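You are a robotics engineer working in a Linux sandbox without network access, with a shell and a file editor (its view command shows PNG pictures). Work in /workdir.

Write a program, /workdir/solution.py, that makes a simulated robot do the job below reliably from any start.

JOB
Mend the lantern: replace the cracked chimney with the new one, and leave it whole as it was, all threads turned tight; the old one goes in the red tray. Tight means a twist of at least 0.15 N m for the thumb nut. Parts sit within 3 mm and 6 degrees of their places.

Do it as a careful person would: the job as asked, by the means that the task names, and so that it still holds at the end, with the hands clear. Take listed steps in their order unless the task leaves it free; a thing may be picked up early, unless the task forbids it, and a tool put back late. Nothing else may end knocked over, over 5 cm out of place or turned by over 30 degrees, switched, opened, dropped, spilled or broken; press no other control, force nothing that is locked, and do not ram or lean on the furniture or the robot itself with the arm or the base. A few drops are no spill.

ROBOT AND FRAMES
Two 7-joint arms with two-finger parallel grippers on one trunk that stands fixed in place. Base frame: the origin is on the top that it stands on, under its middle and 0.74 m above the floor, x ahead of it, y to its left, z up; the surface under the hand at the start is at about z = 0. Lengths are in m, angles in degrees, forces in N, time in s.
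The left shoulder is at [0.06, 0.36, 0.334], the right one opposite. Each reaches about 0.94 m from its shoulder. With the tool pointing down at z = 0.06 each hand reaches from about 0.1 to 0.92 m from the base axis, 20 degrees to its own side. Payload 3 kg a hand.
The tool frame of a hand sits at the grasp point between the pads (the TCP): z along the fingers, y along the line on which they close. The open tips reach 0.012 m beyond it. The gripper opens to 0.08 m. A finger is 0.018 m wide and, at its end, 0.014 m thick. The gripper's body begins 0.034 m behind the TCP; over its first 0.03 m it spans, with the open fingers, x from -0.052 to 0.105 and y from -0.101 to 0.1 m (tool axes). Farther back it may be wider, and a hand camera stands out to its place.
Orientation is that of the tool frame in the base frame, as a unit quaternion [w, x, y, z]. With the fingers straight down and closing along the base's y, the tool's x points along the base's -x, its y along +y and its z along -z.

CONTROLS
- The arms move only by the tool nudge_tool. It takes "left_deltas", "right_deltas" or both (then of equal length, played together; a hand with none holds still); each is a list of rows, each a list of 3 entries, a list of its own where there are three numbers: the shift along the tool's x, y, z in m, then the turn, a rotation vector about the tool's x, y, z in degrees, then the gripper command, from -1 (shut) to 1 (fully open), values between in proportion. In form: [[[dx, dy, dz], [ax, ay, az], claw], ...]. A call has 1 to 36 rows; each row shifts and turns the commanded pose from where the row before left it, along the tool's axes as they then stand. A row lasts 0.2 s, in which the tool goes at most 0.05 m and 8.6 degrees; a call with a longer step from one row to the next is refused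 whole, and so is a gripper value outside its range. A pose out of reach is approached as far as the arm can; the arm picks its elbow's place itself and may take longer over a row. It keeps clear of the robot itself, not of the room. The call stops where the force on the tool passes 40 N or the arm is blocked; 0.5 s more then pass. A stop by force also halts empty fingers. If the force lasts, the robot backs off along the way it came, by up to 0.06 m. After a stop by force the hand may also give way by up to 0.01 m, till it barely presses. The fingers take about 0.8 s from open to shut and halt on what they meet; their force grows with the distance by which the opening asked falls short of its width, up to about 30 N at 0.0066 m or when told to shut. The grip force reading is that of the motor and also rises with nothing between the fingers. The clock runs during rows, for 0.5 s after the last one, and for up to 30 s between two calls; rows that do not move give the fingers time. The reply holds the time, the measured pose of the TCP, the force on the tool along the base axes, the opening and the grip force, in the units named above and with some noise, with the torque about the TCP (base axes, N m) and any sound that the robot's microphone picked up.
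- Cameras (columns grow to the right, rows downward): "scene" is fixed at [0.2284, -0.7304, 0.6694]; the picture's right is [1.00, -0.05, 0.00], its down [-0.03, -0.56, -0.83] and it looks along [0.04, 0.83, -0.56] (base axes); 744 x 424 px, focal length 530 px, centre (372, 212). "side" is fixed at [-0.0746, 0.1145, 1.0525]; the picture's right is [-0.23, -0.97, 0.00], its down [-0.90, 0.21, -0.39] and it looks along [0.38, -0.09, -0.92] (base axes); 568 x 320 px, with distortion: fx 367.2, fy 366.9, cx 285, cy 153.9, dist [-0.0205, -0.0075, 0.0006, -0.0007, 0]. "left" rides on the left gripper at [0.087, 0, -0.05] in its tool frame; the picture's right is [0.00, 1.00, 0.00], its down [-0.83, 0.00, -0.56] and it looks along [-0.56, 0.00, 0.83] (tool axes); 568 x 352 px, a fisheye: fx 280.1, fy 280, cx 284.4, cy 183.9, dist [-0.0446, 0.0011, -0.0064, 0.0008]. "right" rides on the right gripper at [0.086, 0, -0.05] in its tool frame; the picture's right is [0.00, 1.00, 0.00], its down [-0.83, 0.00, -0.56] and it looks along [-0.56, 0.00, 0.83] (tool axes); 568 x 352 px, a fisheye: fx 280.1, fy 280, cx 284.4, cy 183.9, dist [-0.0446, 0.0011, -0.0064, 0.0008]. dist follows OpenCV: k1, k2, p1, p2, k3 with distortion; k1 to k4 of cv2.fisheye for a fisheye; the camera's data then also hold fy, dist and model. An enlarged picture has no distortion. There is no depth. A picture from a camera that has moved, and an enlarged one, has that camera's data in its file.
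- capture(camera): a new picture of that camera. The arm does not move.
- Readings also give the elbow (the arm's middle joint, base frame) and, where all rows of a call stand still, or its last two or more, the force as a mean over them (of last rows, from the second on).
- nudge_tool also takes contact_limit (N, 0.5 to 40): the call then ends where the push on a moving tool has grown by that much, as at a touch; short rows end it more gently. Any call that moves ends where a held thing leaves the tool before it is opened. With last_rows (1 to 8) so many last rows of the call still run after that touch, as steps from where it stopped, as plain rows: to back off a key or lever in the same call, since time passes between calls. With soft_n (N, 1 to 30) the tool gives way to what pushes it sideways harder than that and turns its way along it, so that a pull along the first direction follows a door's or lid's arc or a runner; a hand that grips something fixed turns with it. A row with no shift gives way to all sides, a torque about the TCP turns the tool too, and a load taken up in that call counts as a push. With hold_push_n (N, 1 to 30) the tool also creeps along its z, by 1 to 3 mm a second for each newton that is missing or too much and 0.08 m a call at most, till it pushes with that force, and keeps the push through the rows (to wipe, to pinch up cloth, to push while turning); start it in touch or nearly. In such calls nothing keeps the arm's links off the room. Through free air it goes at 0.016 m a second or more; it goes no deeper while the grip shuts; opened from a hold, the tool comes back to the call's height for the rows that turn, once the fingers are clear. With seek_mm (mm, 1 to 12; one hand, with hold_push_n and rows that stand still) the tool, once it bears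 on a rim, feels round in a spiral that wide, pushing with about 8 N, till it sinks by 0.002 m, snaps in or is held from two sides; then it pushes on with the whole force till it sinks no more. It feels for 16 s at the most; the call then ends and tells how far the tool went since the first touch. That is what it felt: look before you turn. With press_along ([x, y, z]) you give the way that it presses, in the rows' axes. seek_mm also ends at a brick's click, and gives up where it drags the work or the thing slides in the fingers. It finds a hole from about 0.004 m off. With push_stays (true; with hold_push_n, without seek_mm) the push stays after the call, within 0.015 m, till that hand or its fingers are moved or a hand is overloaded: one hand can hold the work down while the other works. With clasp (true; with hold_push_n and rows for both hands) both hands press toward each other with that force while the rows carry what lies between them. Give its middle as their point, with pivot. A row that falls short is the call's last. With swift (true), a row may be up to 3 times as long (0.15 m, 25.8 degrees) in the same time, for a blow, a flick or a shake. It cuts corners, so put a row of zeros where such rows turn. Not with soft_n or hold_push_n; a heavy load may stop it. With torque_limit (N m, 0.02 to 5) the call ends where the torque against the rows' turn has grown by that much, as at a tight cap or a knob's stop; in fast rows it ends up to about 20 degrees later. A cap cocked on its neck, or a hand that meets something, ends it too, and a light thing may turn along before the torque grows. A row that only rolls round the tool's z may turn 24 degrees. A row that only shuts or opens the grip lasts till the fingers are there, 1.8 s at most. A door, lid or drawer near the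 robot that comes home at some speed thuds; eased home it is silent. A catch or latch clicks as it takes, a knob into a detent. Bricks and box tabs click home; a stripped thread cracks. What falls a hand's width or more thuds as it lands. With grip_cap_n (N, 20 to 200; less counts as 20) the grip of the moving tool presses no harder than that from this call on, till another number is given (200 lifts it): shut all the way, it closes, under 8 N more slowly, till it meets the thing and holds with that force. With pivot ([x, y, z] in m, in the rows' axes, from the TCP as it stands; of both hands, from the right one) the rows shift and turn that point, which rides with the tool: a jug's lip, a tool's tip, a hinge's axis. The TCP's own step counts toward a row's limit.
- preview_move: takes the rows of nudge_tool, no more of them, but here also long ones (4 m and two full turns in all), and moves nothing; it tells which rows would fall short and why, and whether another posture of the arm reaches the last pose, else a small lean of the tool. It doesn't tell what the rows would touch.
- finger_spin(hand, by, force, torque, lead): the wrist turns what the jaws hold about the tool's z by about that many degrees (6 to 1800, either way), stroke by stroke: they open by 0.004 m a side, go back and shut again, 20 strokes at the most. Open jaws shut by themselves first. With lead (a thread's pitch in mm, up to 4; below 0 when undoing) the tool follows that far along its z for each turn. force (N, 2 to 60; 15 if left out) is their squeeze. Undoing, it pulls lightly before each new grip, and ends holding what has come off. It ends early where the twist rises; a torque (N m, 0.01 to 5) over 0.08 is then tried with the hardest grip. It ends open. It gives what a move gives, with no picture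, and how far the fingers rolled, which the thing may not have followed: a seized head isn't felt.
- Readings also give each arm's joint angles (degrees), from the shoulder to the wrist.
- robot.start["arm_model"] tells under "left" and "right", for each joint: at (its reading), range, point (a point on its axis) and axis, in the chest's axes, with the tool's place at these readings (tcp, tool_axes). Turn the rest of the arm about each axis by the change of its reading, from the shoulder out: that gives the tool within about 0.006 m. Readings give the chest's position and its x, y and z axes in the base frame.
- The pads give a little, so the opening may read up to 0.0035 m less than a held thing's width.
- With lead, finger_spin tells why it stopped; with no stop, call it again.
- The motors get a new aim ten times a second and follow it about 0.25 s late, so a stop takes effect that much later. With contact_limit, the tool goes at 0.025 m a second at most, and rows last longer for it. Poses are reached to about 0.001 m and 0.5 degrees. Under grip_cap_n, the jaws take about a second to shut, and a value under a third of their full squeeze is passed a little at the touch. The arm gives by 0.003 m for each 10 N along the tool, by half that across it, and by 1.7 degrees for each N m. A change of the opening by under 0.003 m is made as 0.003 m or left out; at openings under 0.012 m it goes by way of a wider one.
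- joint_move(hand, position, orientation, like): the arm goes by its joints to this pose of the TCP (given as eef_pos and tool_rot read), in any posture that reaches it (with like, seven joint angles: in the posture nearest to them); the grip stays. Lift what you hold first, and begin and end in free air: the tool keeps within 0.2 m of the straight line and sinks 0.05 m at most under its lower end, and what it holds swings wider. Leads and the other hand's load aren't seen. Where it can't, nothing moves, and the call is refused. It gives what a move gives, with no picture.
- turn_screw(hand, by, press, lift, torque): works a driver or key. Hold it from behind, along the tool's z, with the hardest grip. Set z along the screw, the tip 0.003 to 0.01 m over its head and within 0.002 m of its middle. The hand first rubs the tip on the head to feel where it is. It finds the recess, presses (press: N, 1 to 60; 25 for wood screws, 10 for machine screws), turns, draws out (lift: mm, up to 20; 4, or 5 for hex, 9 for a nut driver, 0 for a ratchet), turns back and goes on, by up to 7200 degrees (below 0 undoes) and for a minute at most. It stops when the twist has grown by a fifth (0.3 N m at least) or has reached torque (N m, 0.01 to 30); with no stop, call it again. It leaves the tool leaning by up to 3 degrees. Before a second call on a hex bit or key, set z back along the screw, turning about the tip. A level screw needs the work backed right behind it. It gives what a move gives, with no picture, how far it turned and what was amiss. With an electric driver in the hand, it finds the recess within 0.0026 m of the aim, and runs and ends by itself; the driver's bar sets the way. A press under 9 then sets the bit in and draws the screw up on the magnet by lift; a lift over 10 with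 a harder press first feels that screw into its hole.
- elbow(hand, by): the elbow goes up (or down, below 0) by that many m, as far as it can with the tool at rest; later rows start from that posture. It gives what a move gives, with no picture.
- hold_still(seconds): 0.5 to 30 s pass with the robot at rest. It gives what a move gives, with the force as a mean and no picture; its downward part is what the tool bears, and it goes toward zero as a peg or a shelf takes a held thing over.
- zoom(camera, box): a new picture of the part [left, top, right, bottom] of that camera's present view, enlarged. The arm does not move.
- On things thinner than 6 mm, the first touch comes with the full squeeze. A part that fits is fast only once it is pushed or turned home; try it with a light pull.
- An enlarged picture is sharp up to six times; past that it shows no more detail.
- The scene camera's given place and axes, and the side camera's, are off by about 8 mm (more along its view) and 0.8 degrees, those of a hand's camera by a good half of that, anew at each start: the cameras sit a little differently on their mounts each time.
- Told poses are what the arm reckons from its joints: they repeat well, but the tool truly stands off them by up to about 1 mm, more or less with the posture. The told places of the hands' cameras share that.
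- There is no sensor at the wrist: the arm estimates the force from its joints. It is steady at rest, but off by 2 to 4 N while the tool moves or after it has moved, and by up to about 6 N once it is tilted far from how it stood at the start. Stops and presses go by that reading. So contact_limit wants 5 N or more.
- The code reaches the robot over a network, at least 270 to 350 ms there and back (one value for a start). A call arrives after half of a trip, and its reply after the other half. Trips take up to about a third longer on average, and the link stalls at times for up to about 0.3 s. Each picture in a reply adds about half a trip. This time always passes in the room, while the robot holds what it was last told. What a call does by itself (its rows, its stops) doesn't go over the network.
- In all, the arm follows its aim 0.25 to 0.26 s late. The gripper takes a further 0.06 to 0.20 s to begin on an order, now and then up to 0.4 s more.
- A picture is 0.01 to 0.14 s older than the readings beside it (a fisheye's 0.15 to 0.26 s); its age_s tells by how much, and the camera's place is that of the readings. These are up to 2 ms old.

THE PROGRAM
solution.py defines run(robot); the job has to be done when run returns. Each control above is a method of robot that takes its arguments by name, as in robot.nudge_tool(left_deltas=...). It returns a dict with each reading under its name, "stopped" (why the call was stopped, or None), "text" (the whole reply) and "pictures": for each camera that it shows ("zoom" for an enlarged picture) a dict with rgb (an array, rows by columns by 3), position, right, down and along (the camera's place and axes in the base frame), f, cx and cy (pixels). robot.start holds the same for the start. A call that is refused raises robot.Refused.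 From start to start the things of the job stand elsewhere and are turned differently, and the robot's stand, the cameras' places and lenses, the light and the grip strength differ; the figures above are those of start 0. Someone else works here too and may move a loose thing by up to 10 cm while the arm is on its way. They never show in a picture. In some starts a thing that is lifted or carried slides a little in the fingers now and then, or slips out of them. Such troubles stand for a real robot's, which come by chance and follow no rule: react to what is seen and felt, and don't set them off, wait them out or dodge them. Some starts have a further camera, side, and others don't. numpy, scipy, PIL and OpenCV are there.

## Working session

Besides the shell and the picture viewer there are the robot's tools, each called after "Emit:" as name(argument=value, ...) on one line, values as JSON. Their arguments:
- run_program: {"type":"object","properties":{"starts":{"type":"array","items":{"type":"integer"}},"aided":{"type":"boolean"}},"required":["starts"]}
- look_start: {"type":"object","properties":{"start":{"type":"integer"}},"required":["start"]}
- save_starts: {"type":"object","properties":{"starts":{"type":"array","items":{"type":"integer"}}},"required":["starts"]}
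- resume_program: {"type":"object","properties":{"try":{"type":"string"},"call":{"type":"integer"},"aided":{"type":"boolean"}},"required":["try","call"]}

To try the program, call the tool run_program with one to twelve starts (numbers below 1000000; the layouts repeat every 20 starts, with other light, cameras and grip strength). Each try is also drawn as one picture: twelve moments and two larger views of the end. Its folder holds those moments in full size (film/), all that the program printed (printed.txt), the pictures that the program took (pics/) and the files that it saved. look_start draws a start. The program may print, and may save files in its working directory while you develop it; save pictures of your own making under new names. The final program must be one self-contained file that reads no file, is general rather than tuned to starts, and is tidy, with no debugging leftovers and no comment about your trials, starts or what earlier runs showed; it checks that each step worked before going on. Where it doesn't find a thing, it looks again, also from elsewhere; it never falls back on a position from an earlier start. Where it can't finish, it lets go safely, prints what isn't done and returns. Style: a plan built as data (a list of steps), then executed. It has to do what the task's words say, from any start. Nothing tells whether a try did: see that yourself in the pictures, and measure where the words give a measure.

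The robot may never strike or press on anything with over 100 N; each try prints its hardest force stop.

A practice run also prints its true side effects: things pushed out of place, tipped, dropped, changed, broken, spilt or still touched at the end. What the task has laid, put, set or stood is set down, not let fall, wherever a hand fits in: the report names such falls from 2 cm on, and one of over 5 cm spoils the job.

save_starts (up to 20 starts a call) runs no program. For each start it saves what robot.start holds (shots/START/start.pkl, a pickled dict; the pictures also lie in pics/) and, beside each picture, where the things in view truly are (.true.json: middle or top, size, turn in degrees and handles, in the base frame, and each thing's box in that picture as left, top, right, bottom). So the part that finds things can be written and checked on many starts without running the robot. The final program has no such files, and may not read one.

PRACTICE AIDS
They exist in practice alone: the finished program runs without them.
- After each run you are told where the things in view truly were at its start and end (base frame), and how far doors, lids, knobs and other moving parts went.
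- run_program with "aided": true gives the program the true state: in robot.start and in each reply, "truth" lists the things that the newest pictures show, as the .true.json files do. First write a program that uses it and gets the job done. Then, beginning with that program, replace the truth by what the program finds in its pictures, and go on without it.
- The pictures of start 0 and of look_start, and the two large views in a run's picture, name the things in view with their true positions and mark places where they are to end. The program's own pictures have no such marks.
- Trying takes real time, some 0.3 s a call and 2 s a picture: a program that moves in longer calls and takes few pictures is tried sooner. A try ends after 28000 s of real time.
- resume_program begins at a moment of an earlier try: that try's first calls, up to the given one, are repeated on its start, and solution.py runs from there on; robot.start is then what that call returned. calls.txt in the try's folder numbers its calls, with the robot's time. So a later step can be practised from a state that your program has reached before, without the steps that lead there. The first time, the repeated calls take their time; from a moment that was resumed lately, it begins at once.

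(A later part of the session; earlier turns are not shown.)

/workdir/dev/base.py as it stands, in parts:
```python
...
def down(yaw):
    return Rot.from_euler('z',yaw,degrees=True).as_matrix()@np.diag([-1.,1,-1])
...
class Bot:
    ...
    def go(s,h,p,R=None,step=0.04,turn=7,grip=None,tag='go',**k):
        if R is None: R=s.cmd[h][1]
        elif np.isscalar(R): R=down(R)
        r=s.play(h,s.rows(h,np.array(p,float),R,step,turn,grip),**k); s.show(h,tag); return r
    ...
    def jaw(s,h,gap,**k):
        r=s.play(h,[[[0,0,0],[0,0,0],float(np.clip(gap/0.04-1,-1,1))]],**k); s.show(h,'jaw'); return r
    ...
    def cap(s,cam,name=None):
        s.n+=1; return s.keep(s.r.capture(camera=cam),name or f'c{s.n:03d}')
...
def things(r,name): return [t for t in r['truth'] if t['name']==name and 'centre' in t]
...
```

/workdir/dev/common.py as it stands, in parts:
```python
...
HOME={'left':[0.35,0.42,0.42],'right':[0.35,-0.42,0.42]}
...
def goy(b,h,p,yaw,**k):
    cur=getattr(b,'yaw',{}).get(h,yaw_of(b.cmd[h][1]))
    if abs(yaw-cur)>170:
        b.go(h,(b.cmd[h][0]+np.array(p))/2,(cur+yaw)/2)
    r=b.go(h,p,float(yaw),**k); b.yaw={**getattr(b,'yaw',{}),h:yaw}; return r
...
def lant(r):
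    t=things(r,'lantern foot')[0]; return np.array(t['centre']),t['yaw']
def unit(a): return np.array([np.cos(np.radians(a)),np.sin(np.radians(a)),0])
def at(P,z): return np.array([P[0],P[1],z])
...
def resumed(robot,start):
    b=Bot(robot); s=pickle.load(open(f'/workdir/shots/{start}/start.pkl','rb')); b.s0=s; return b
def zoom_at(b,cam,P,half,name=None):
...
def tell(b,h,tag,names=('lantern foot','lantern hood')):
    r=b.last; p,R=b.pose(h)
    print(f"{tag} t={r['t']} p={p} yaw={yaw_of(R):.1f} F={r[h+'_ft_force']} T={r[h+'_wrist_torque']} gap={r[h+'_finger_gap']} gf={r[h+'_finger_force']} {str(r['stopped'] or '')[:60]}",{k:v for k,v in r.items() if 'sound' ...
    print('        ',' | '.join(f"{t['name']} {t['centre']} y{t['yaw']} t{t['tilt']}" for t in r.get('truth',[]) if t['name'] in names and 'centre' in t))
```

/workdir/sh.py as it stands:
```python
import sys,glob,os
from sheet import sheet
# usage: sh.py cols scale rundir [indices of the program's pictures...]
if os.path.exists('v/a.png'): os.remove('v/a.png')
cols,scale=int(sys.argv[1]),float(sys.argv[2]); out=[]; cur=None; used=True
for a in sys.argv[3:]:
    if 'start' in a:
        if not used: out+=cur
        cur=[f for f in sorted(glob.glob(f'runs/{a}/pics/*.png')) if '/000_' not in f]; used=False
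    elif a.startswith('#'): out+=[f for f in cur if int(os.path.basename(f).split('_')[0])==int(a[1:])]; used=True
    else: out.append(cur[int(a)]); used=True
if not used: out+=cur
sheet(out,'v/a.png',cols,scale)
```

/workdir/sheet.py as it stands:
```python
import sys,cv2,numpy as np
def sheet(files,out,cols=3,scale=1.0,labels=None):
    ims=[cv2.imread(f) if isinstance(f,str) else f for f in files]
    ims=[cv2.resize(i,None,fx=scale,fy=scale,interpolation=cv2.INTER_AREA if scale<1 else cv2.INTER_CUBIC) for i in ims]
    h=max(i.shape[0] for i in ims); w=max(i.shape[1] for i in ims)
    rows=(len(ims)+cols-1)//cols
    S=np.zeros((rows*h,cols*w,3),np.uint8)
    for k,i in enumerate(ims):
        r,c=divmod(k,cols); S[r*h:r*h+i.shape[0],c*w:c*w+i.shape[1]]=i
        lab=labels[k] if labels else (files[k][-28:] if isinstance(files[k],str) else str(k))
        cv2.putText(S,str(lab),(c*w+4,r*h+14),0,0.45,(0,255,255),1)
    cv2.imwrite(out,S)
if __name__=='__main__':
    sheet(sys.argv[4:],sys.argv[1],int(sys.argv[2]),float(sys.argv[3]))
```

Emit:
resume_program(try="014_start1", call=91, aided=true)

```text
start 1: the program ran to its end; ended at 369 s after 50 calls; force stops 0; side effects: none; picture: runs/015_start1/film.png
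truly, at the start (base frame, m): lantern foot middle [0.403, 0.014, 0.077], turned 72.0 degrees; new chimney middle [0.4, 0.274, 0.067], turned 94.0 degrees; lantern hood middle [0.403, 0.014, 0.179], turned 72.0 degrees; thumb nut middle [0.385, -0.039, 0.153], turned 72.0 degrees; thumb nut middle [0.42, 0.067, 0.153], turned 72.0 degrees; cracked chimney middle [0.403, 0.014, 0.08], turned 72.0 degrees; red tray top [0.415, -0.243, 0.005], turned 91.0 degrees; spares tray middle [0.432, 0.247, 0.006], turned 94.0 degrees; red tray middle [0.415, -0.243, 0.015], turned 91.0 degrees
truly, at the end (base frame, m): lantern foot middle [0.401, 0.014, 0.077], turned 70.0 degrees; new chimney middle [0.4, 0.274, 0.067], turned 94.0 degrees; lantern hood middle [0.701, -0.001, 0.037], turned 0.0 degrees; thumb nut middle [0.58, 0.119, 0.007], turned 47.0 degrees; thumb nut middle [0.581, -0.1, 0.007], turned -134.0 degrees; cracked chimney middle [0.416, -0.244, 0.067], turned 0.0 degrees; red tray top [0.415, -0.243, 0.005], turned 91.0 degrees; blender jug middle [0.16, -0.775, 0.438], turned 90.0 degrees; blender speed dial middle [0.252, -0.8, 0.27], turned to 0.0 degrees (shut 0.0, open 120.0); breakfast plate middle [0.405, -0.78, 0.196], turned 180.0 degrees
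truly, parts that move: blender speed dial turns from 0 (shut) to 120 (open) degrees: 0 at the start, 0 to 0 on the way, 0 at the end
1.0, -1.1] T=[0.06, 0.16, 0.0] gap=0.0301 gf=0.0  
         lantern foot [0.401, 0.014, 0.077] y70.0 t0 | lantern hood [0.701, -0.001, 0.037] y0.0 t0
over t=335.2 p=[0.4005 0.0139 0.3001] yaw=70.3 F=[2.3, 0.2, -0.3] T=[0.1, 0.32, -0.1] gap=0.08 gf=0.1  
         lantern foot [0.401, 0.014, 0.077] y70.0 t0 | new chimney [0.4, 0.274, 0.067] y94.0 t0 | cracked chimney [0.401, 0.014, 0.08] y70.0 t0
at chimney t=340.9 p=[0.4006 0.0143 0.1248] yaw=70.0 F=[1.3, -1.7, 0.6] T=[0.39, 0.23, 0.01] gap=0.08 gf=0.0  
         lantern foot [0.401, 0.014, 0.077] y70.0 t0 | new chimney [0.4, 0.274, 0.067] y94.0 t0 | cracked chimney [0.401, 0.014, 0.08] y70.0 t0
grip t=343.7 p=[0.4006 0.0142 0.125 ] yaw=70.0 F=[1.7, -1.8, 0.8] T=[0.4, 0.25, 0.0] gap=0.0566 gf=18.1  
         lantern foot [0.401, 0.014, 0.077] y70.0 t0 | new chimney [0.4, 0.274, 0.067] y94.0 t0 | cracked chimney [0.401, 0.014, 0.08] y70.0 t0
lift t=346.1 p=[0.4002 0.0139 0.1402] yaw=70.0 F=[1.2, -1.8, -4.1] T=[0.16, 0.13, -0.06] gap=0.0566 gf=18.2  
         lantern foot [0.401, 0.014, 0.077] y70.0 t0 | new chimney [0.4, 0.274, 0.067] y94.0 t0 | cracked chimney [0.401, 0.014, 0.095] y70.0 t0
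lift t=348.8 p=[0.4001 0.0141 0.3   ] yaw=70.0 F=[0.1, -0.6, -4.0] T=[0.02, 0.24, -0.06] gap=0.0566 gf=18.3  
         lantern foot [0.401, 0.014, 0.077] y70.0 t0 | new chimney [0.4, 0.274, 0.067] y94.0 t0 | cracked chimney [0.401, 0.014, 0.254] y70.0 t0
carry t=352.6 p=[ 0.4149 -0.2438  0.2998] yaw=-0.2 F=[0.2, 1.0, -1.9] T=[-0.03, 0.05, -0.28] gap=0.0566 gf=18.5  
         lantern foot [0.401, 0.014, 0.077] y70.0 t0 | new chimney [0.4, 0.274, 0.067] y94.0 t0 | cracked chimney [0.415, -0.244, 0.254] y-1.0 t0
down t=357.6 p=[ 0.4153 -0.2432  0.1121] yaw=-0.0 F=[0.2, -0.4, 0.3] T=[0.05, -0.1, -0.18] gap=0.0566 gf=17.9 stopped in row 9 (right hand): the force on the tool changed 
         lantern foot [0.401, 0.014, 0.077] y70.0 t0 | new chimney [0.4, 0.274, 0.067] y94.0 t0 | cracked chimney [0.416, -0.244, 0.067] y0.0 t0
up t=360.8 p=[ 0.4138 -0.2433  0.2998] yaw=-0.0 F=[1.4, 0.2, -2.1] T=[0.06, 0.21, -0.11] gap=0.0797 gf=0.1  
         lantern foot [0.401, 0.014, 0.077] y70.0 t0 | new chimney [0.4, 0.274, 0.067] y94.0 t0 | cracked chimney [0.416, -0.244, 0.067] y0.0 t0
home t=368.5 p=[ 0.35   -0.4203  0.4194] yaw=0.1 F=[1.7, 1.0, -1.6] T=[-0.11, 0.37, -0.03] gap=0.0797 gf=0.1  
         lantern foot [0.401, 0.014, 0.077] y70.0 t0 | new chimney [0.4, 0.274, 0.067] y94.0 t0 | cracked chimney [0.416, -0.244, 0.067] y0.0 t0
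```

```bash
cd /workdir; head -c 5000 runs/015_start1/printed.txt; ls runs/015_start1/pics/*.png; python3 sh.py 3 0.9 015_start1 1 2 3 4 5 6 7 8 9
```

```text
{'stopped': None, 'text': "t: 297.6\nleft_eef_pos: [0.3497, 0.42, 0.4193]\nleft_tool_rot: [0.002, -0.001, 1.0, -0.001]\nleft_ft_force: [-0.2, -0.7, -0.7]\nleft_wrist_torque: [-0.04, 0.01, 0.13]\nleft_finger_gap: 0.0496\nleft_finger_force: 0.1\nleft_joint angles: [19.8, -53.9, -22.2, 147.1, -17.8, 84.7, 7.9]\nleft_elbow: [-0.1269, 0.4598, 0.582]\nright_eef_pos: [0.3506, -0.4197, 0.4199]\nright_tool_rot: [0.0, 0.0, 1.0, -0.001]\nright_ft_force: [1.3, -0.3, -0.7]\nright_wrist_torque: [0.05, 0.26, -0.06]\nright_finger_gap: 0.0496\nright_finger_force: 0.1\nright_joint angles: [3.4, -49.8, -10.9, 147.4, -8.5, 82.0, -2.4]\nright_elbow: [-0.1278, -0.387, 0.6001]\nleft joints allow a turn about the tool's z of: [260.0, -190.0]\nchest position: [0.0001, -0.0, 0.3343]\nchest axes: [[1.0, 0.0002, 0.0], [-0.0002, 1.0, 0.0], [0.0, 0.0, 1.0]]", 't': 297.6, 'left_eef_pos': [0.3497, 0.42, 0.4193], 'left_tool_rot': [0.002, -0.001, 1.0, -0.001], 'left_ft_force': [-0.2, -0.7, -0.7], 'left_wrist_torque': [-0.04, 0.01, 0.13], 'left_finger_gap': 0.0496, 'left_finger_force': 0.1, 'left_joint angles': [19.8, -53.9, -22.2, 147.1, -17.8, 84.7, 7.9], 'left_elbow': [-0.1269, 0.4598, 0.582], 'right_eef_pos': [0.3506, -0.4197, 0.4199], 'right_tool_rot': [0.0, 0.0, 1.0, -0.001], 'right_ft_force': [1.3, -0.3, -0.7], 'right_wrist_torque': [0.05, 0.26, -0.06], 'right_finger_gap': 0.0496, 'right_finger_force': 0.1, 'right_joint angles': [3.4, -49.8, -10.9, 147.4, -8.5, 82.0, -2.4], 'right_elbow': [-0.1278, -0.387, 0.6001], "left joints allow a turn about the tool's z of": [260.0, -190.0], 'chest position': [0.0001, -0.0, 0.3343], 'chest axes': [[1.0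, 0.0002, 0.0], [-0.0002, 1.0, 0.0], [0.0, 0.0, 1.0]], 'truth': [{'name': 'lantern foot', 'centre': [0.401, 0.014, 0.077], 'size': [0.15, 0.1, 0.153], 'yaw': 70.0, 'tilt': 0, 'foot_top_z': [0.0, 0.153]}, {'name': 'new chimney', 'centre': [0.4, 0.274, 0.067], 'size': [0.058, 0.057, 0.123], 'yaw': 94.0, 'tilt': 0, 'foot_top_z': [0.005, 0.128]}, {'name': 'lantern hood', 'centre': [0.401, 0.014, 0.179], 'size': [0.144, 0.07, 0.074], 'yaw': 70.0, 'tilt': 0, 'foot_top_z': [0.142, 0.216]}, {'name': 'thumb nut', 'centre': [0.58, 0.119, 0.007], 'size': [0.024, 0.024, 0.014], 'yaw': 47.0, 'tilt': 0, 'foot_top_z': [0.0, 0.014]}, {'name': 'thumb nut', 'centre': [0.581, -0.1, 0.007], 'size': [0.024, 0.024, 0.014], 'yaw': -134.0, 'tilt': 0, 'foot_top_z': [0.0, 0.014]}, {'name': 'cracked chimney', 'centre': [0.401, 0.014, 0.08], 'size': [0.058, 0.057, 0.123], 'yaw': 70.0, 'tilt': 0, 'foot_top_z': [0.018, 0.141]}, {'name': 'red tray', 'top': [0.415, -0.243, 0.005], 'size': [0.156, 0.156], 'yaw': 91.0}, {'name': 'blender jug', 'centre': [0.16, -0.775, 0.438], 'size': [0.19, 0.136, 0.205], 'yaw': 90.0, 'tilt': 0, 'foot_top_z': [0.335, 0.54], 'handles': [[0.16, -0.692, 0.462]]}, {'name': 'blender speed dial', 'centre': [0.252, -0.8, 0.27], 'handles': [[0.251, -0.8, 0.27]], 'moves': 'turns', 'axis': [-1.0, 0.0, -0.06], 'pivot': [0.241, -0.8, 0.269], 'now': 0.0, 'shut_open': [0.0, 120.0]}, {'name': 'breakfast plate', 'centre': [0.405, -0.78, 0.196], 'size': [0.22, 0.22, 0.022], 'yaw': 180.0, 'tilt': 0, 'foot_top_z': [0.185, 0.207]}]}
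at ring t=308.0 p=[0.401  0.0139 0.2073] yaw=69.9 F=[1.9, 0.1, 0.9] T=[0.08, 0.32, -0.15] gap=0.0237 gf=0.0  
         lantern foot [0.401, 0.014, 0.077] y70.0 t0 | lantern hood [0.401, 0.014, 0.179] y70.0 t0
grip t=309.9 p=[0.4009 0.0139 0.2076] yaw=69.9 F=[1.2, -0.8, 3.7] T=[-0.22, 0.42, -0.18] gap=0.0038 gf=36.2  
         lantern foot [0.401, 0.014, 0.077] y70.0 t0 | lantern hood [0.401, 0.014, 0.179] y70.0 t0
lift t=312.3 p=[0.4009 0.0136 0.2156] yaw=70.0 F=[1.0, -2.3, -3.0] T=[0.25, 0.11, -0.12] gap=0.0038 gf=35.7  
         lantern foot [0.401, 0.014, 0.077] y70.0 t0 | lantern hood [0.401, 0.014, 0.187] y70.0 t0
lift t=314.4 p=[0.4011 0.0143 0.2407] yaw=69.9 F=[1.4, -1.7, -3.6] T=[0.2, 0.11, -0.11] gap=0.0038 gf=36.4  
         lantern foot [0.401, 0.014, 0.077] y70.0 t0 | lantern hood [0.402, 0.015, 0.212] y70.0 t0
lift t=316.6 p=[0.4008 0.0139 0.3004] yaw=69.9 F=[1.3, -0.2, -3.0] T=[0.05, 0.18, -0.25] gap=0.0038 gf=36.3  
         lantern foot [0.401, 0.014, 0.077] y70.0 t0 | lantern hood [0.401, 0.014, 0.272] y70.0 t0
carry t=320.7 p=[0.7001 0.0005 0.2997] yaw=-0.0 F=[0.7, -1.4, -2.4] T=[0.11, 0.1, -0.16] gap=0.0038 gf=36.4  
         lantern foot [0.401, 0.014, 0.077] y70.0 t0 | lantern hood [0.701, 0.0, 0.271] y0.0 t0
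low t=322.7 p=[0.7003 0.0008 0.1005] yaw=0.1 F=[0.7, 0.0, -1.5] T=[-0.04, 0.06, -0.05] gap=0.0038 gf=35.9  
         lantern foot [0.401, 0.014, 0.077] y70.0 t0 | lantern hood [0.701, 0.0, 0.072] y0.0 t0
down t=326.3 p=[0.7002 0.0001 0.0658] yaw=0.1 F=[1.5, 0.0, -1.4] T=[0.03, 0.08, -0.1] gap=0.0038 gf=36.1 stopped in row 14 (right hand): the force on the tool change 
         lantern foot [0.401, 0.014, 0.077] y70.0 t0 | lantern hood [0.701, -0.001, 0.037] y0.0 t0
open t=328.3 p=[0.7001 0.0001 0.0657] yaw=0.1 F=[1.6, 0.0, 0.0] T=[0.02, 0.08, -0.09] gap=0.0301 gf=runs/015_start1/pics/120_scene.png
runs/015_start1/pics/121_scene.png
runs/015_start1/pics/123_right.png
runs/015_start1/pics/124_zoom.png
runs/015_start1/pics/126_right.png
runs/015_start1/pics/127_zoom.png
runs/015_start1/pics/129_right.png
runs/015_start1/pics/131_right.png
runs/015_start1/pics/135_right.png
runs/015_start1/pics/136_zoom.png
runs/015_start1/pics/138_right.png
runs/015_start1/pics/139_zoom.png
runs/015_start1/pics/143_right.png
runs/015_start1/pics/146_right.png
runs/015_start1/pics/150_right.png
runs/015_start1/pics/152_right.png
runs/015_start1/pics/153_zoom.png
runs/015_start1/pics/155_right.png
runs/015_start1/pics/159_right.png
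runs/015_start1/pics/160_zoom.png
runs/015_start1/pics/164_right.png
runs/015_start1/pics/168_right.png
runs/015_start1/pics/170_right.png
runs/015_start1/pics/171_zoom.png
```

View /workdir/v/a.png

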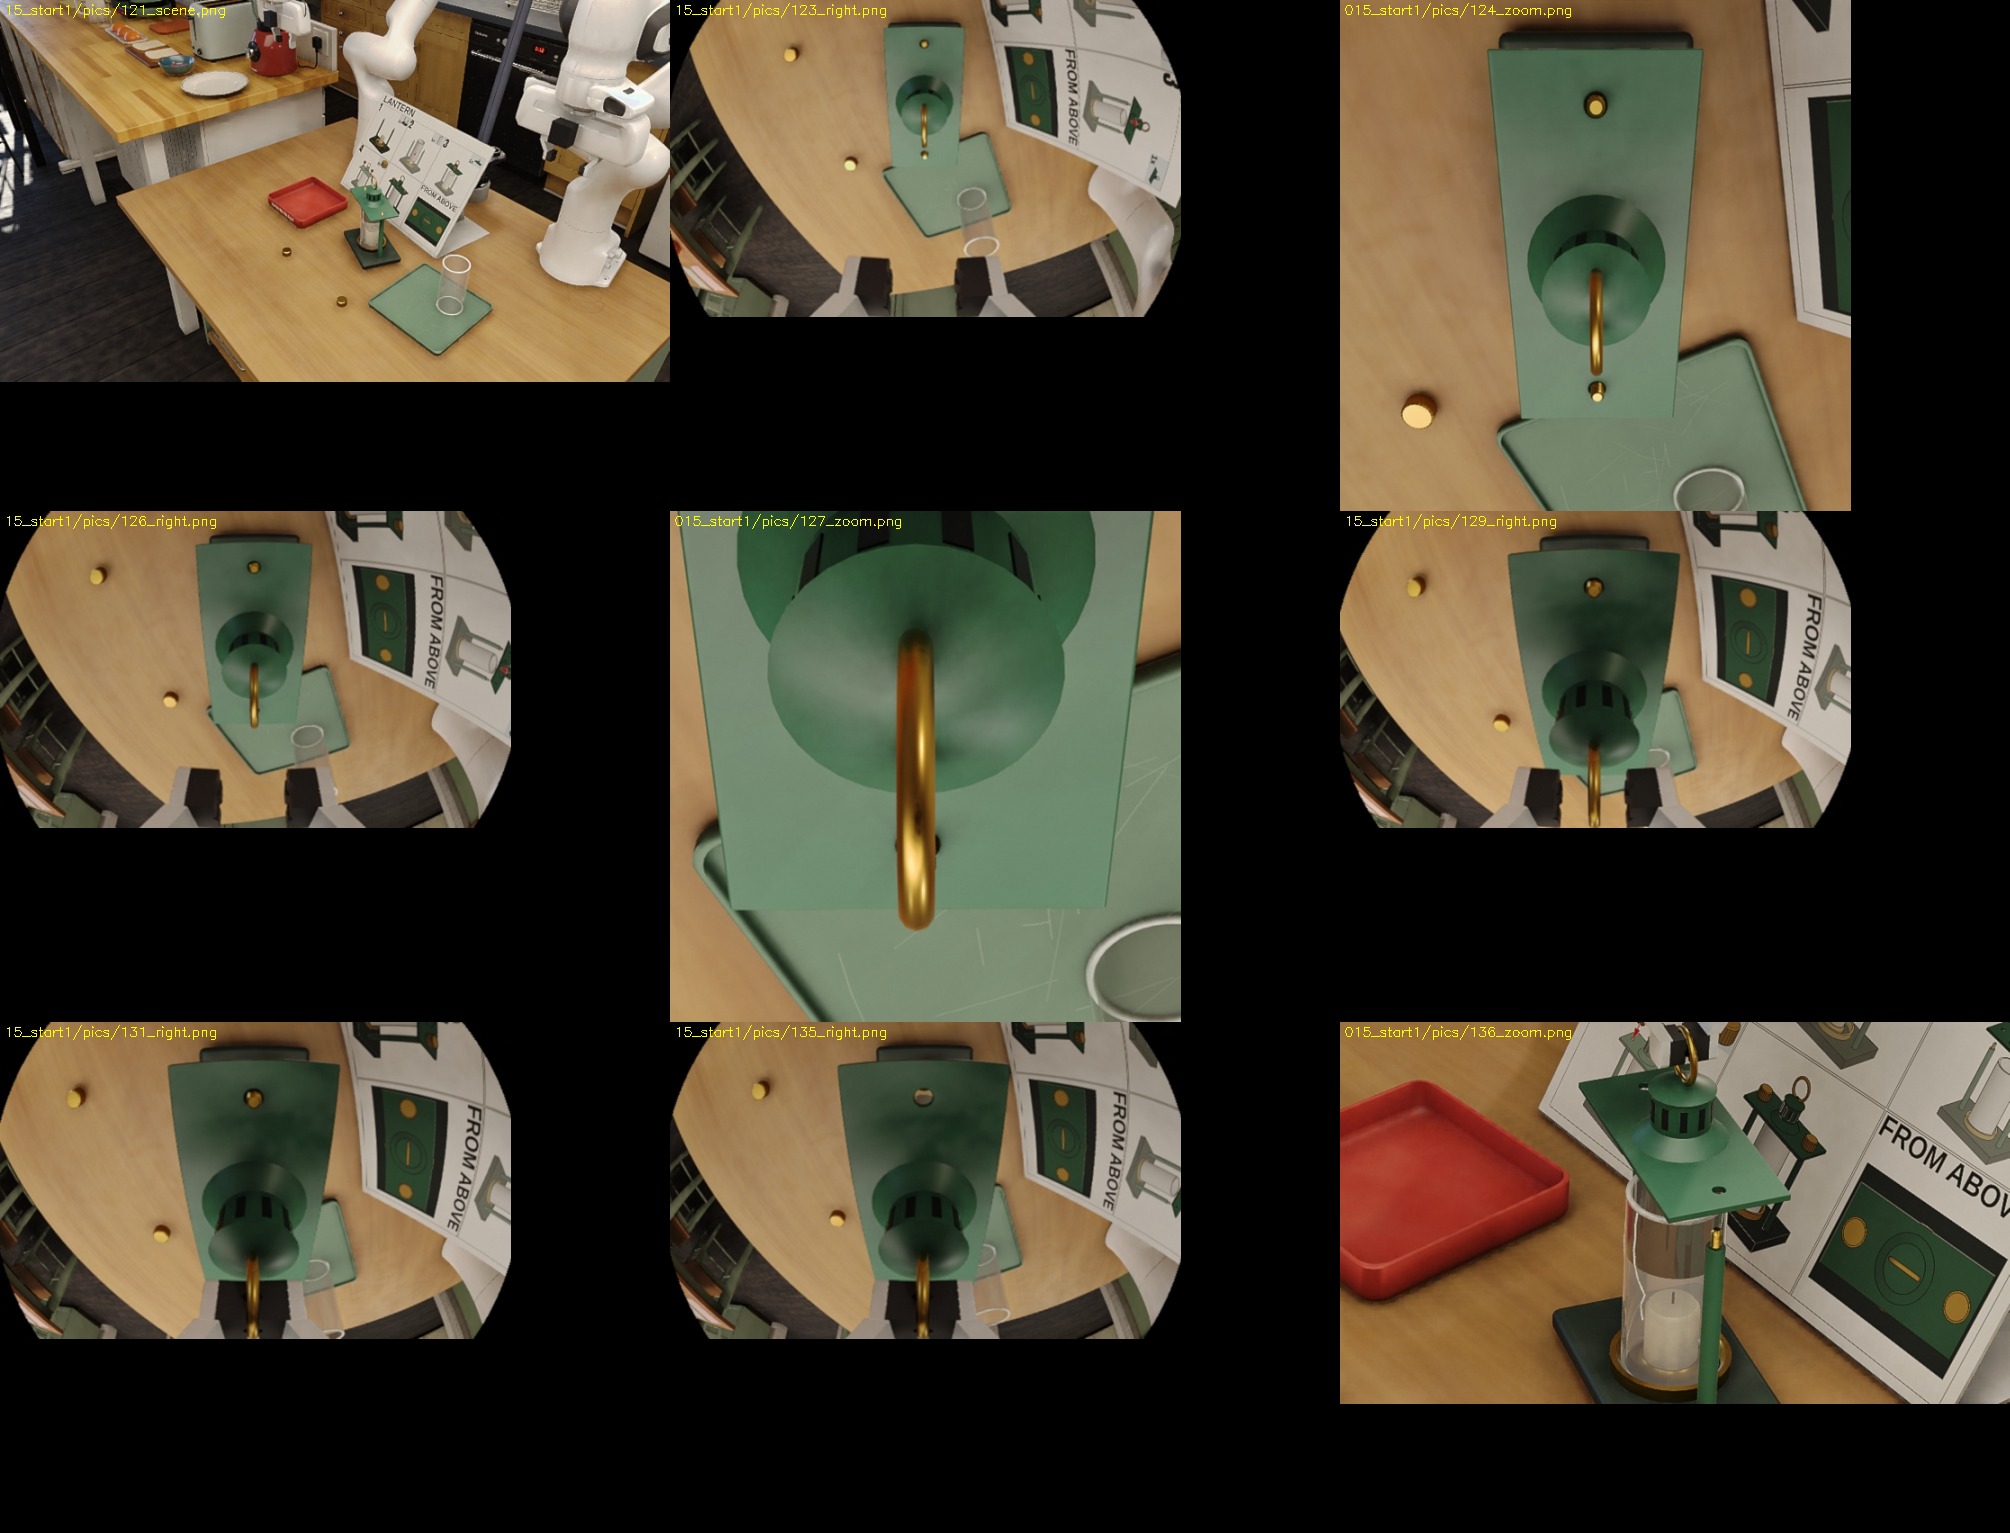

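```bash
cd /workdir && python3 sh.py 3 0.9 015_start1 13 14 15 16 17 18 20 22 23
```

```text
(no output)
```

View /workdir/v/a.png

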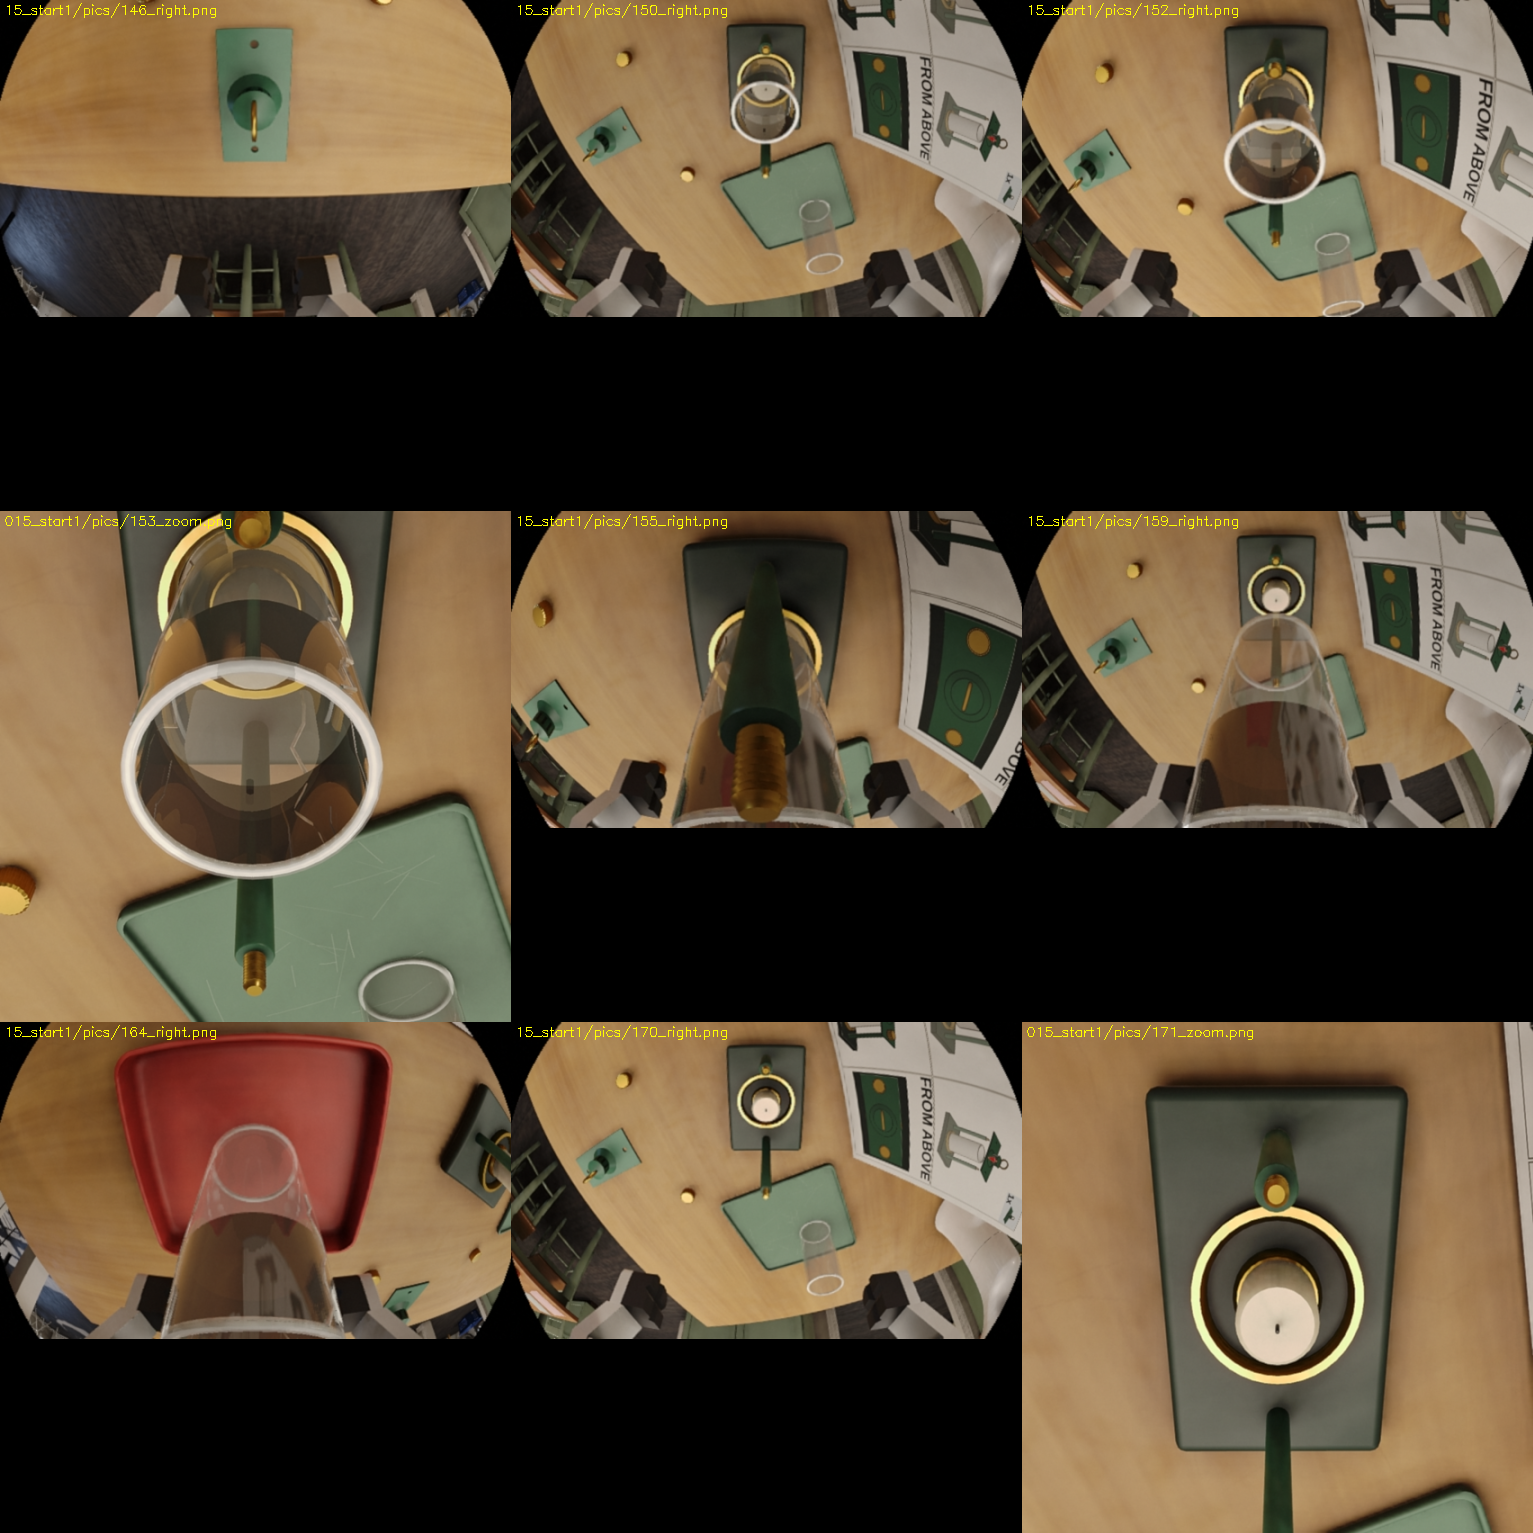

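```bash
cd /workdir && tail -3 runs/015_start1/calls.txt; cat > dev/e3.py <<'EOF'
def run(robot):
    b=resumed(robot,1); b.show=lambda *a:0
    for h in HOME: b.cmd[h]=(np.array(HOME[h]),down(0))
    r=robot.capture(camera='scene')
    L,yaw=lant(r); h='right'
    N=('lantern foot','new chimney')
    K=np.array(things(r,'new chimney')[0]['centre'])
    goy(b,'left',[0.25,0.6,0.45],0)
    goy(b,h,at(K,0.30),yaw,grip=1); b.cap(h)
    goy(b,h,at(K,0.20),yaw,grip=1); b.cap(h); zoom_at(b,h,at(K,0.10),100)
    b.go(h,at(K,0.114),step=0.01); tell(b,h,'at chimney',N)
    b.jaw(h,0.0,grip_cap_n=25); tell(b,h,'grip',N)
    b.go(h,at(K,0.30),step=0.02); tell(b,h,'lift',N); b.cap(h); zoom_at(b,h,at(K,0.19),50)
    goy(b,h,at(L,0.30),yaw); b.cap(h); zoom_at(b,h,at(L,0.10),90); tell(b,h,'over',N)
    b.go(h,at(L,0.20)); b.cap(h); zoom_at(b,h,at(L,0.05),90)
    for off in (0.005,0.0035,0.002,0):
        P=L+off*unit(yaw+90)
        b.go(h,at(P,0.15),step=0.01); b.go(h,at(P,0.12),step=0.003,contact_limit=5); tell(b,h,f'down {off}',N)
        if off: b.go(h,at(P,0.15),step=0.01)
    b.cap(h)
    b.jaw(h,0.08); b.go(h,at(L,0.22),step=0.02); tell(b,h,'up',N); b.cap(h); zoom_at(b,h,at(L,0.13),100)
    b.go(h,at(L,0.30))
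    N=('lantern foot','lantern hood')
    P=np.array(things(b.last,'lantern hood')[0]['centre']) if things(b.last,'lantern hood') else np.array([0.701,-0.001,0])
    goy(b,h,at(P,0.30),0,grip=-0.4); b.go(h,at(P,0.15)); b.cap(h); b.go(h,at(P,0.065),step=0.01); b.jaw(h,0,grip_cap_n=200); tell(b,h,'grip',N); b.cap(h)
    b.go(h,at(P,0.30),step=0.02); goy(b,h,at(L,0.30),yaw); tell(b,h,'over',N); b.cap(h)
    b.go(h,at(L,0.23)); b.cap(h); zoom_at(b,h,at(L-0.056*unit(yaw),0.16),40); tell(b,h,'low',N)
    for off in (0.004,0.003,0.002,0.001,0):
        P=L+off*unit(yaw+90)
        b.go(h,at(P,0.224),step=0.01); b.go(h,at(P,0.2),step=0.002,contact_limit=5); tell(b,h,f'down {off}',N); zoom_at(b,h,at(L-0.056*unit(yaw),0.15),40)
        if off: b.go(h,at(P,0.224),step=0.005)
    b.jaw(h,0.03); b.go(h,at(L,0.30),step=0.02); tell(b,h,'up',N); b.cap(h); zoom_at(b,h,at(L,0.15),100)
    goy(b,h,HOME[h],0); tell(b,h,'home',N)
EOF
cat dev/base.py dev/common.py dev/e3.py > solution.py
```

```text
139 364.5 s capture
140 365.0 s zoom
141 368.5 s nudge_tool
```

Emit:
resume_program(try="015_start1", call=141, aided=true)

```text
start 1: the program ran to its end; ended at 473 s after 71 calls; force stops 0; side effects: none; picture: runs/016_start1/film.png
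truly, at the start (base frame, m): lantern foot middle [0.403, 0.014, 0.077], turned 72.0 degrees; new chimney middle [0.4, 0.274, 0.067], turned 94.0 degrees; lantern hood middle [0.403, 0.014, 0.179], turned 72.0 degrees; thumb nut middle [0.385, -0.039, 0.153], turned 72.0 degrees; thumb nut middle [0.42, 0.067, 0.153], turned 72.0 degrees; cracked chimney middle [0.403, 0.014, 0.08], turned 72.0 degrees; red tray top [0.415, -0.243, 0.005], turned 91.0 degrees; spares tray middle [0.432, 0.247, 0.006], turned 94.0 degrees; red tray middle [0.415, -0.243, 0.015], turned 91.0 degrees
truly, at the end (base frame, m): lantern foot middle [0.401, 0.014, 0.077], turned 70.0 degrees; new chimney middle [0.401, 0.014, 0.08], turned 96.0 degrees; lantern hood middle [0.401, 0.014, 0.179], turned 70.0 degrees; thumb nut middle [0.58, 0.119, 0.007], turned 47.0 degrees; thumb nut middle [0.581, -0.1, 0.007], turned -134.0 degrees; cracked chimney middle [0.416, -0.243, 0.067], turned 0.0 degrees; red tray top [0.415, -0.243, 0.005], turned 91.0 degrees; blender jug middle [0.16, -0.775, 0.438], turned 90.0 degrees; blender speed dial middle [0.252, -0.8, 0.27], turned to 0.0 degrees (shut 0.0, open 120.0); breakfast plate middle [0.405, -0.78, 0.196], turned 180.0 degrees
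truly, parts that move: blender speed dial turns from 0 (shut) to 120 (open) degrees: 0 at the start, 0 to 0 on the way, 0 at the end
0.0  
         lantern foot [0.401, 0.014, 0.077] y70.0 t0 | new chimney [0.401, 0.014, 0.08] y96.0 t0
grip t=427.7 p=[ 0.7007 -0.0008  0.0645] yaw=-0.1 F=[0.6, -0.7, 0.8] T=[0.09, 0.15, -0.16] gap=0.0038 gf=35.4  
         lantern foot [0.401, 0.014, 0.077] y70.0 t0 | lantern hood [0.701, -0.002, 0.037] y0.0 t0
over t=434.8 p=[0.4009 0.0139 0.2995] yaw=70.0 F=[2.0, 0.7, -2.0] T=[-0.09, 0.19, -0.17] gap=0.0038 gf=36.4  
         lantern foot [0.401, 0.014, 0.077] y70.0 t0 | lantern hood [0.401, 0.013, 0.272] y70.0 t0
low t=436.5 p=[0.4012 0.0141 0.2291] yaw=70.0 F=[1.5, -1.2, 0.0] T=[0.1, 0.06, -0.18] gap=0.0038 gf=36.4  
         lantern foot [0.401, 0.014, 0.077] y70.0 t0 | lantern hood [0.401, 0.013, 0.201] y70.0 t0
down 0.004 t=440.5 p=[0.3969 0.0157 0.2176] yaw=70.0 F=[1.4, -0.2, 1.3] T=[-0.02, 0.18, -0.07] gap=0.0038 gf=35.9 stopped in row 6 (right hand): the force on the tool changed 
         lantern foot [0.401, 0.014, 0.077] y70.0 t0 | lantern hood [0.397, 0.015, 0.19] y70.0 t0
down 0.003 t=445.2 p=[0.3983 0.0152 0.2175] yaw=70.0 F=[0.5, 0.0, 0.5] T=[0.08, 0.0, -0.1] gap=0.0038 gf=35.6 stopped in row 5 (right hand): the force on the tool changed 
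         lantern foot [0.401, 0.014, 0.077] y70.0 t0 | lantern hood [0.398, 0.014, 0.19] y70.0 t0
down 0.002 t=451.1 p=[0.3994 0.0149 0.2064] yaw=70.0 F=[1.4, -0.8, 0.8] T=[0.31, 0.02, -0.08] gap=0.0038 gf=35.7 stopped in row 11 (right hand): the force on the tool change 
         lantern foot [0.401, 0.014, 0.077] y70.0 t0 | lantern hood [0.4, 0.014, 0.179] y70.0 t0
down 0.001 t=457.5 p=[0.4    0.015  0.2064] yaw=70.0 F=[0.8, -1.5, 0.2] T=[0.24, 0.12, -0.09] gap=0.0038 gf=36.1 stopped in row 12 (right hand): the force on the tool change 
         lantern foot [0.401, 0.014, 0.077] y70.0 t0 | lantern hood [0.4, 0.014, 0.179] y70.0 t0
down 0 t=463.9 p=[0.4007 0.0144 0.2063] yaw=70.0 F=[1.8, 0.0, 2.0] T=[-0.02, 0.13, -0.17] gap=0.0038 gf=36.1 stopped in row 11 (right hand): the force on the tool change 
         lantern foot [0.401, 0.014, 0.077] y70.0 t0 | lantern hood [0.401, 0.014, 0.179] y70.0 t0
up t=468.3 p=[0.4006 0.0142 0.3002] yaw=70.0 F=[0.9, -0.5, -1.1] T=[0.0, 0.08, -0.12] gap=0.0301 gf=0.1  
         lantern foot [0.401, 0.014, 0.077] y70.0 t0 | lantern hood [0.401, 0.014, 0.179] y70.0 t0
home t=472.7 p=[ 0.3501 -0.4195  0.4202] yaw=0.2 F=[0.8, 0.0, -1.0] T=[0.04, 0.1, -0.07] gap=0.0301 gf=0.0  
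         lantern foot [0.401, 0.014, 0.077] y70.0 t0 | lantern hood [0.401, 0.014, 0.179] y70.0 t0
```

```bash
cd /workdir; head -c 3000 runs/016_start1/printed.txt | cut -c1-220; ls runs/016_start1/pics/*.png | xargs -n1 basename | tr '\n' ' '; python3 sh.py 4 0.75 016_start1 1 3 4 5 7 9 10 12 14 16 17 20
```

```text
at chimney t=381.4 p=[0.3997 0.2739 0.1138] yaw=69.9 F=[1.0, 0.2, 0.5] T=[-0.02, 0.07, -0.07] gap=0.0797 gf=0.1  
         lantern foot [0.401, 0.014, 0.077] y70.0 t0 | new chimney [0.4, 0.274, 0.067] y94.0 t0
grip t=383.7 p=[0.3996 0.2739 0.114 ] yaw=70.0 F=[0.6, 0.1, 0.2] T=[0.03, 0.07, -0.08] gap=0.0566 gf=21.5  
         lantern foot [0.401, 0.014, 0.077] y70.0 t0 | new chimney [0.4, 0.274, 0.067] y94.0 t0
lift t=386.5 p=[0.3998 0.2737 0.3001] yaw=70.0 F=[1.1, -1.2, -2.5] T=[0.2, -0.02, -0.13] gap=0.0566 gf=20.7  
         lantern foot [0.401, 0.014, 0.077] y70.0 t0 | new chimney [0.4, 0.273, 0.252] y96.0 t0
over t=390.0 p=[0.4006 0.0137 0.2999] yaw=69.9 F=[0.5, 0.3, -1.7] T=[0.04, 0.17, -0.16] gap=0.0566 gf=20.2  
         lantern foot [0.401, 0.014, 0.077] y70.0 t0 | new chimney [0.401, 0.013, 0.252] y96.0 t0
down 0.005 t=397.9 p=[0.3964 0.0156 0.1363] yaw=70.0 F=[1.9, -0.9, 0.8] T=[0.09, 0.25, -0.11] gap=0.0566 gf=20.7 stopped in row 7 (right hand): the force on the tool changed 
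         lantern foot [0.401, 0.014, 0.077] y70.0 t0 | new chimney [0.396, 0.015, 0.088] y96.0 t0
down 0.0035 t=402.7 p=[0.3982 0.0152 0.1339] yaw=70.0 F=[0.6, 0.0, -2.1] T=[-0.02, 0.05, -0.1] gap=0.0566 gf=20.7 stopped in row 8 (right hand): the force on the tool changed 
         lantern foot [0.401, 0.014, 0.077] y70.0 t0 | new chimney [0.399, 0.015, 0.086] y96.0 t0
down 0.002 t=407.5 p=[0.3995 0.0143 0.1324] yaw=70.0 F=[1.2, -0.4, -2.3] T=[0.05, -0.05, -0.13] gap=0.0566 gf=21.1 stopped in row 8 (right hand): the force on the tool changed 
         lantern foot [0.401, 0.014, 0.077] y70.0 t0 | new chimney [0.4, 0.014, 0.085] y96.0 t0
down 0 t=412.6 p=[0.4007 0.0146 0.1276] yaw=70.0 F=[2.1, -1.1, -1.2] T=[0.12, 0.16, -0.07] gap=0.0566 gf=20.9 stopped in row 10 (right hand): the force on the tool change 
         lantern foot [0.401, 0.014, 0.077] y70.0 t0 | new chimney [0.401, 0.014, 0.08] y96.0 t0
up t=416.4 p=[0.4008 0.0138 0.2192] yaw=70.0 F=[1.0, 0.3, -1.3] T=[-0.12, 0.11, -0.03] gap=0.0794 gf=0.0  
         lantern foot [0.401, 0.014, 0.077] y70.0 t0 | new chimney [0.401, 0.014, 0.08] y96.0 t0
grip t=427.7 p=[ 0.7007 -0.0008  0.0645] yaw=-0.1 F=[0.6, -0.7, 0.8] T=[0.09, 0.15, -0.16] gap=0.0038 gf=35.4  
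         lantern foot [0.401, 0.014, 0.077] y70.0 t0 | lantern hood [0.701, -0.002, 0.037] y0.0 t0
over t=434.8 p=[0.4009 0.0139 0.2995] yaw=70.0 F=[2.0, 0.7, -2.0] T=[-0.09, 0.19, -0.17] gap=0.0038 gf=36.4  
         lantern foot [0.401, 0.014, 0.077] y70.0 t0 | lantern hood [0.401, 0.013, 0.272] y70.0 t0
low t=436.5 p=[0.4012 0.0141 0.2291] yaw=70.0 F=[1.5, -1.2, 0.0] T=[0.1, 0.06, -0.18] gap=0.0038 gf=36.4  
         lantern foot [0.401, 0.014, 0.077] y70.0 t0 | lantern hood [0.401, 0.013, 0.201] y70.0 t0
down 0.004 t=440.5 p=[0.3969 0.0157 0.2176] yaw=70.0 F=[1.4, -0.2, 1.3] T=[-0.02, 0.18, -0.07] gap=0.0038 gf=35.9 stopped in row 6 (right hand): the force on the tool changed 
         lantern foot [0.401, 0.014, 0.077] y70.0 t0 | lantern hood [0.397, 0.
176_scene.png 179_right.png 181_right.png 182_zoom.png 186_right.png 187_zoom.png 190_right.png 191_zoom.png 193_right.png 194_zoom.png 207_right.png 210_right.png 211_zoom.png 215_right.png 218_right.png 222_right.png 224_right.png 225_zoom.png 228_zoom.png 232_zoom.png 236_zoom.png 240_zoom.png 245_zoom.png 248_right.png 249_zoom.png 
```

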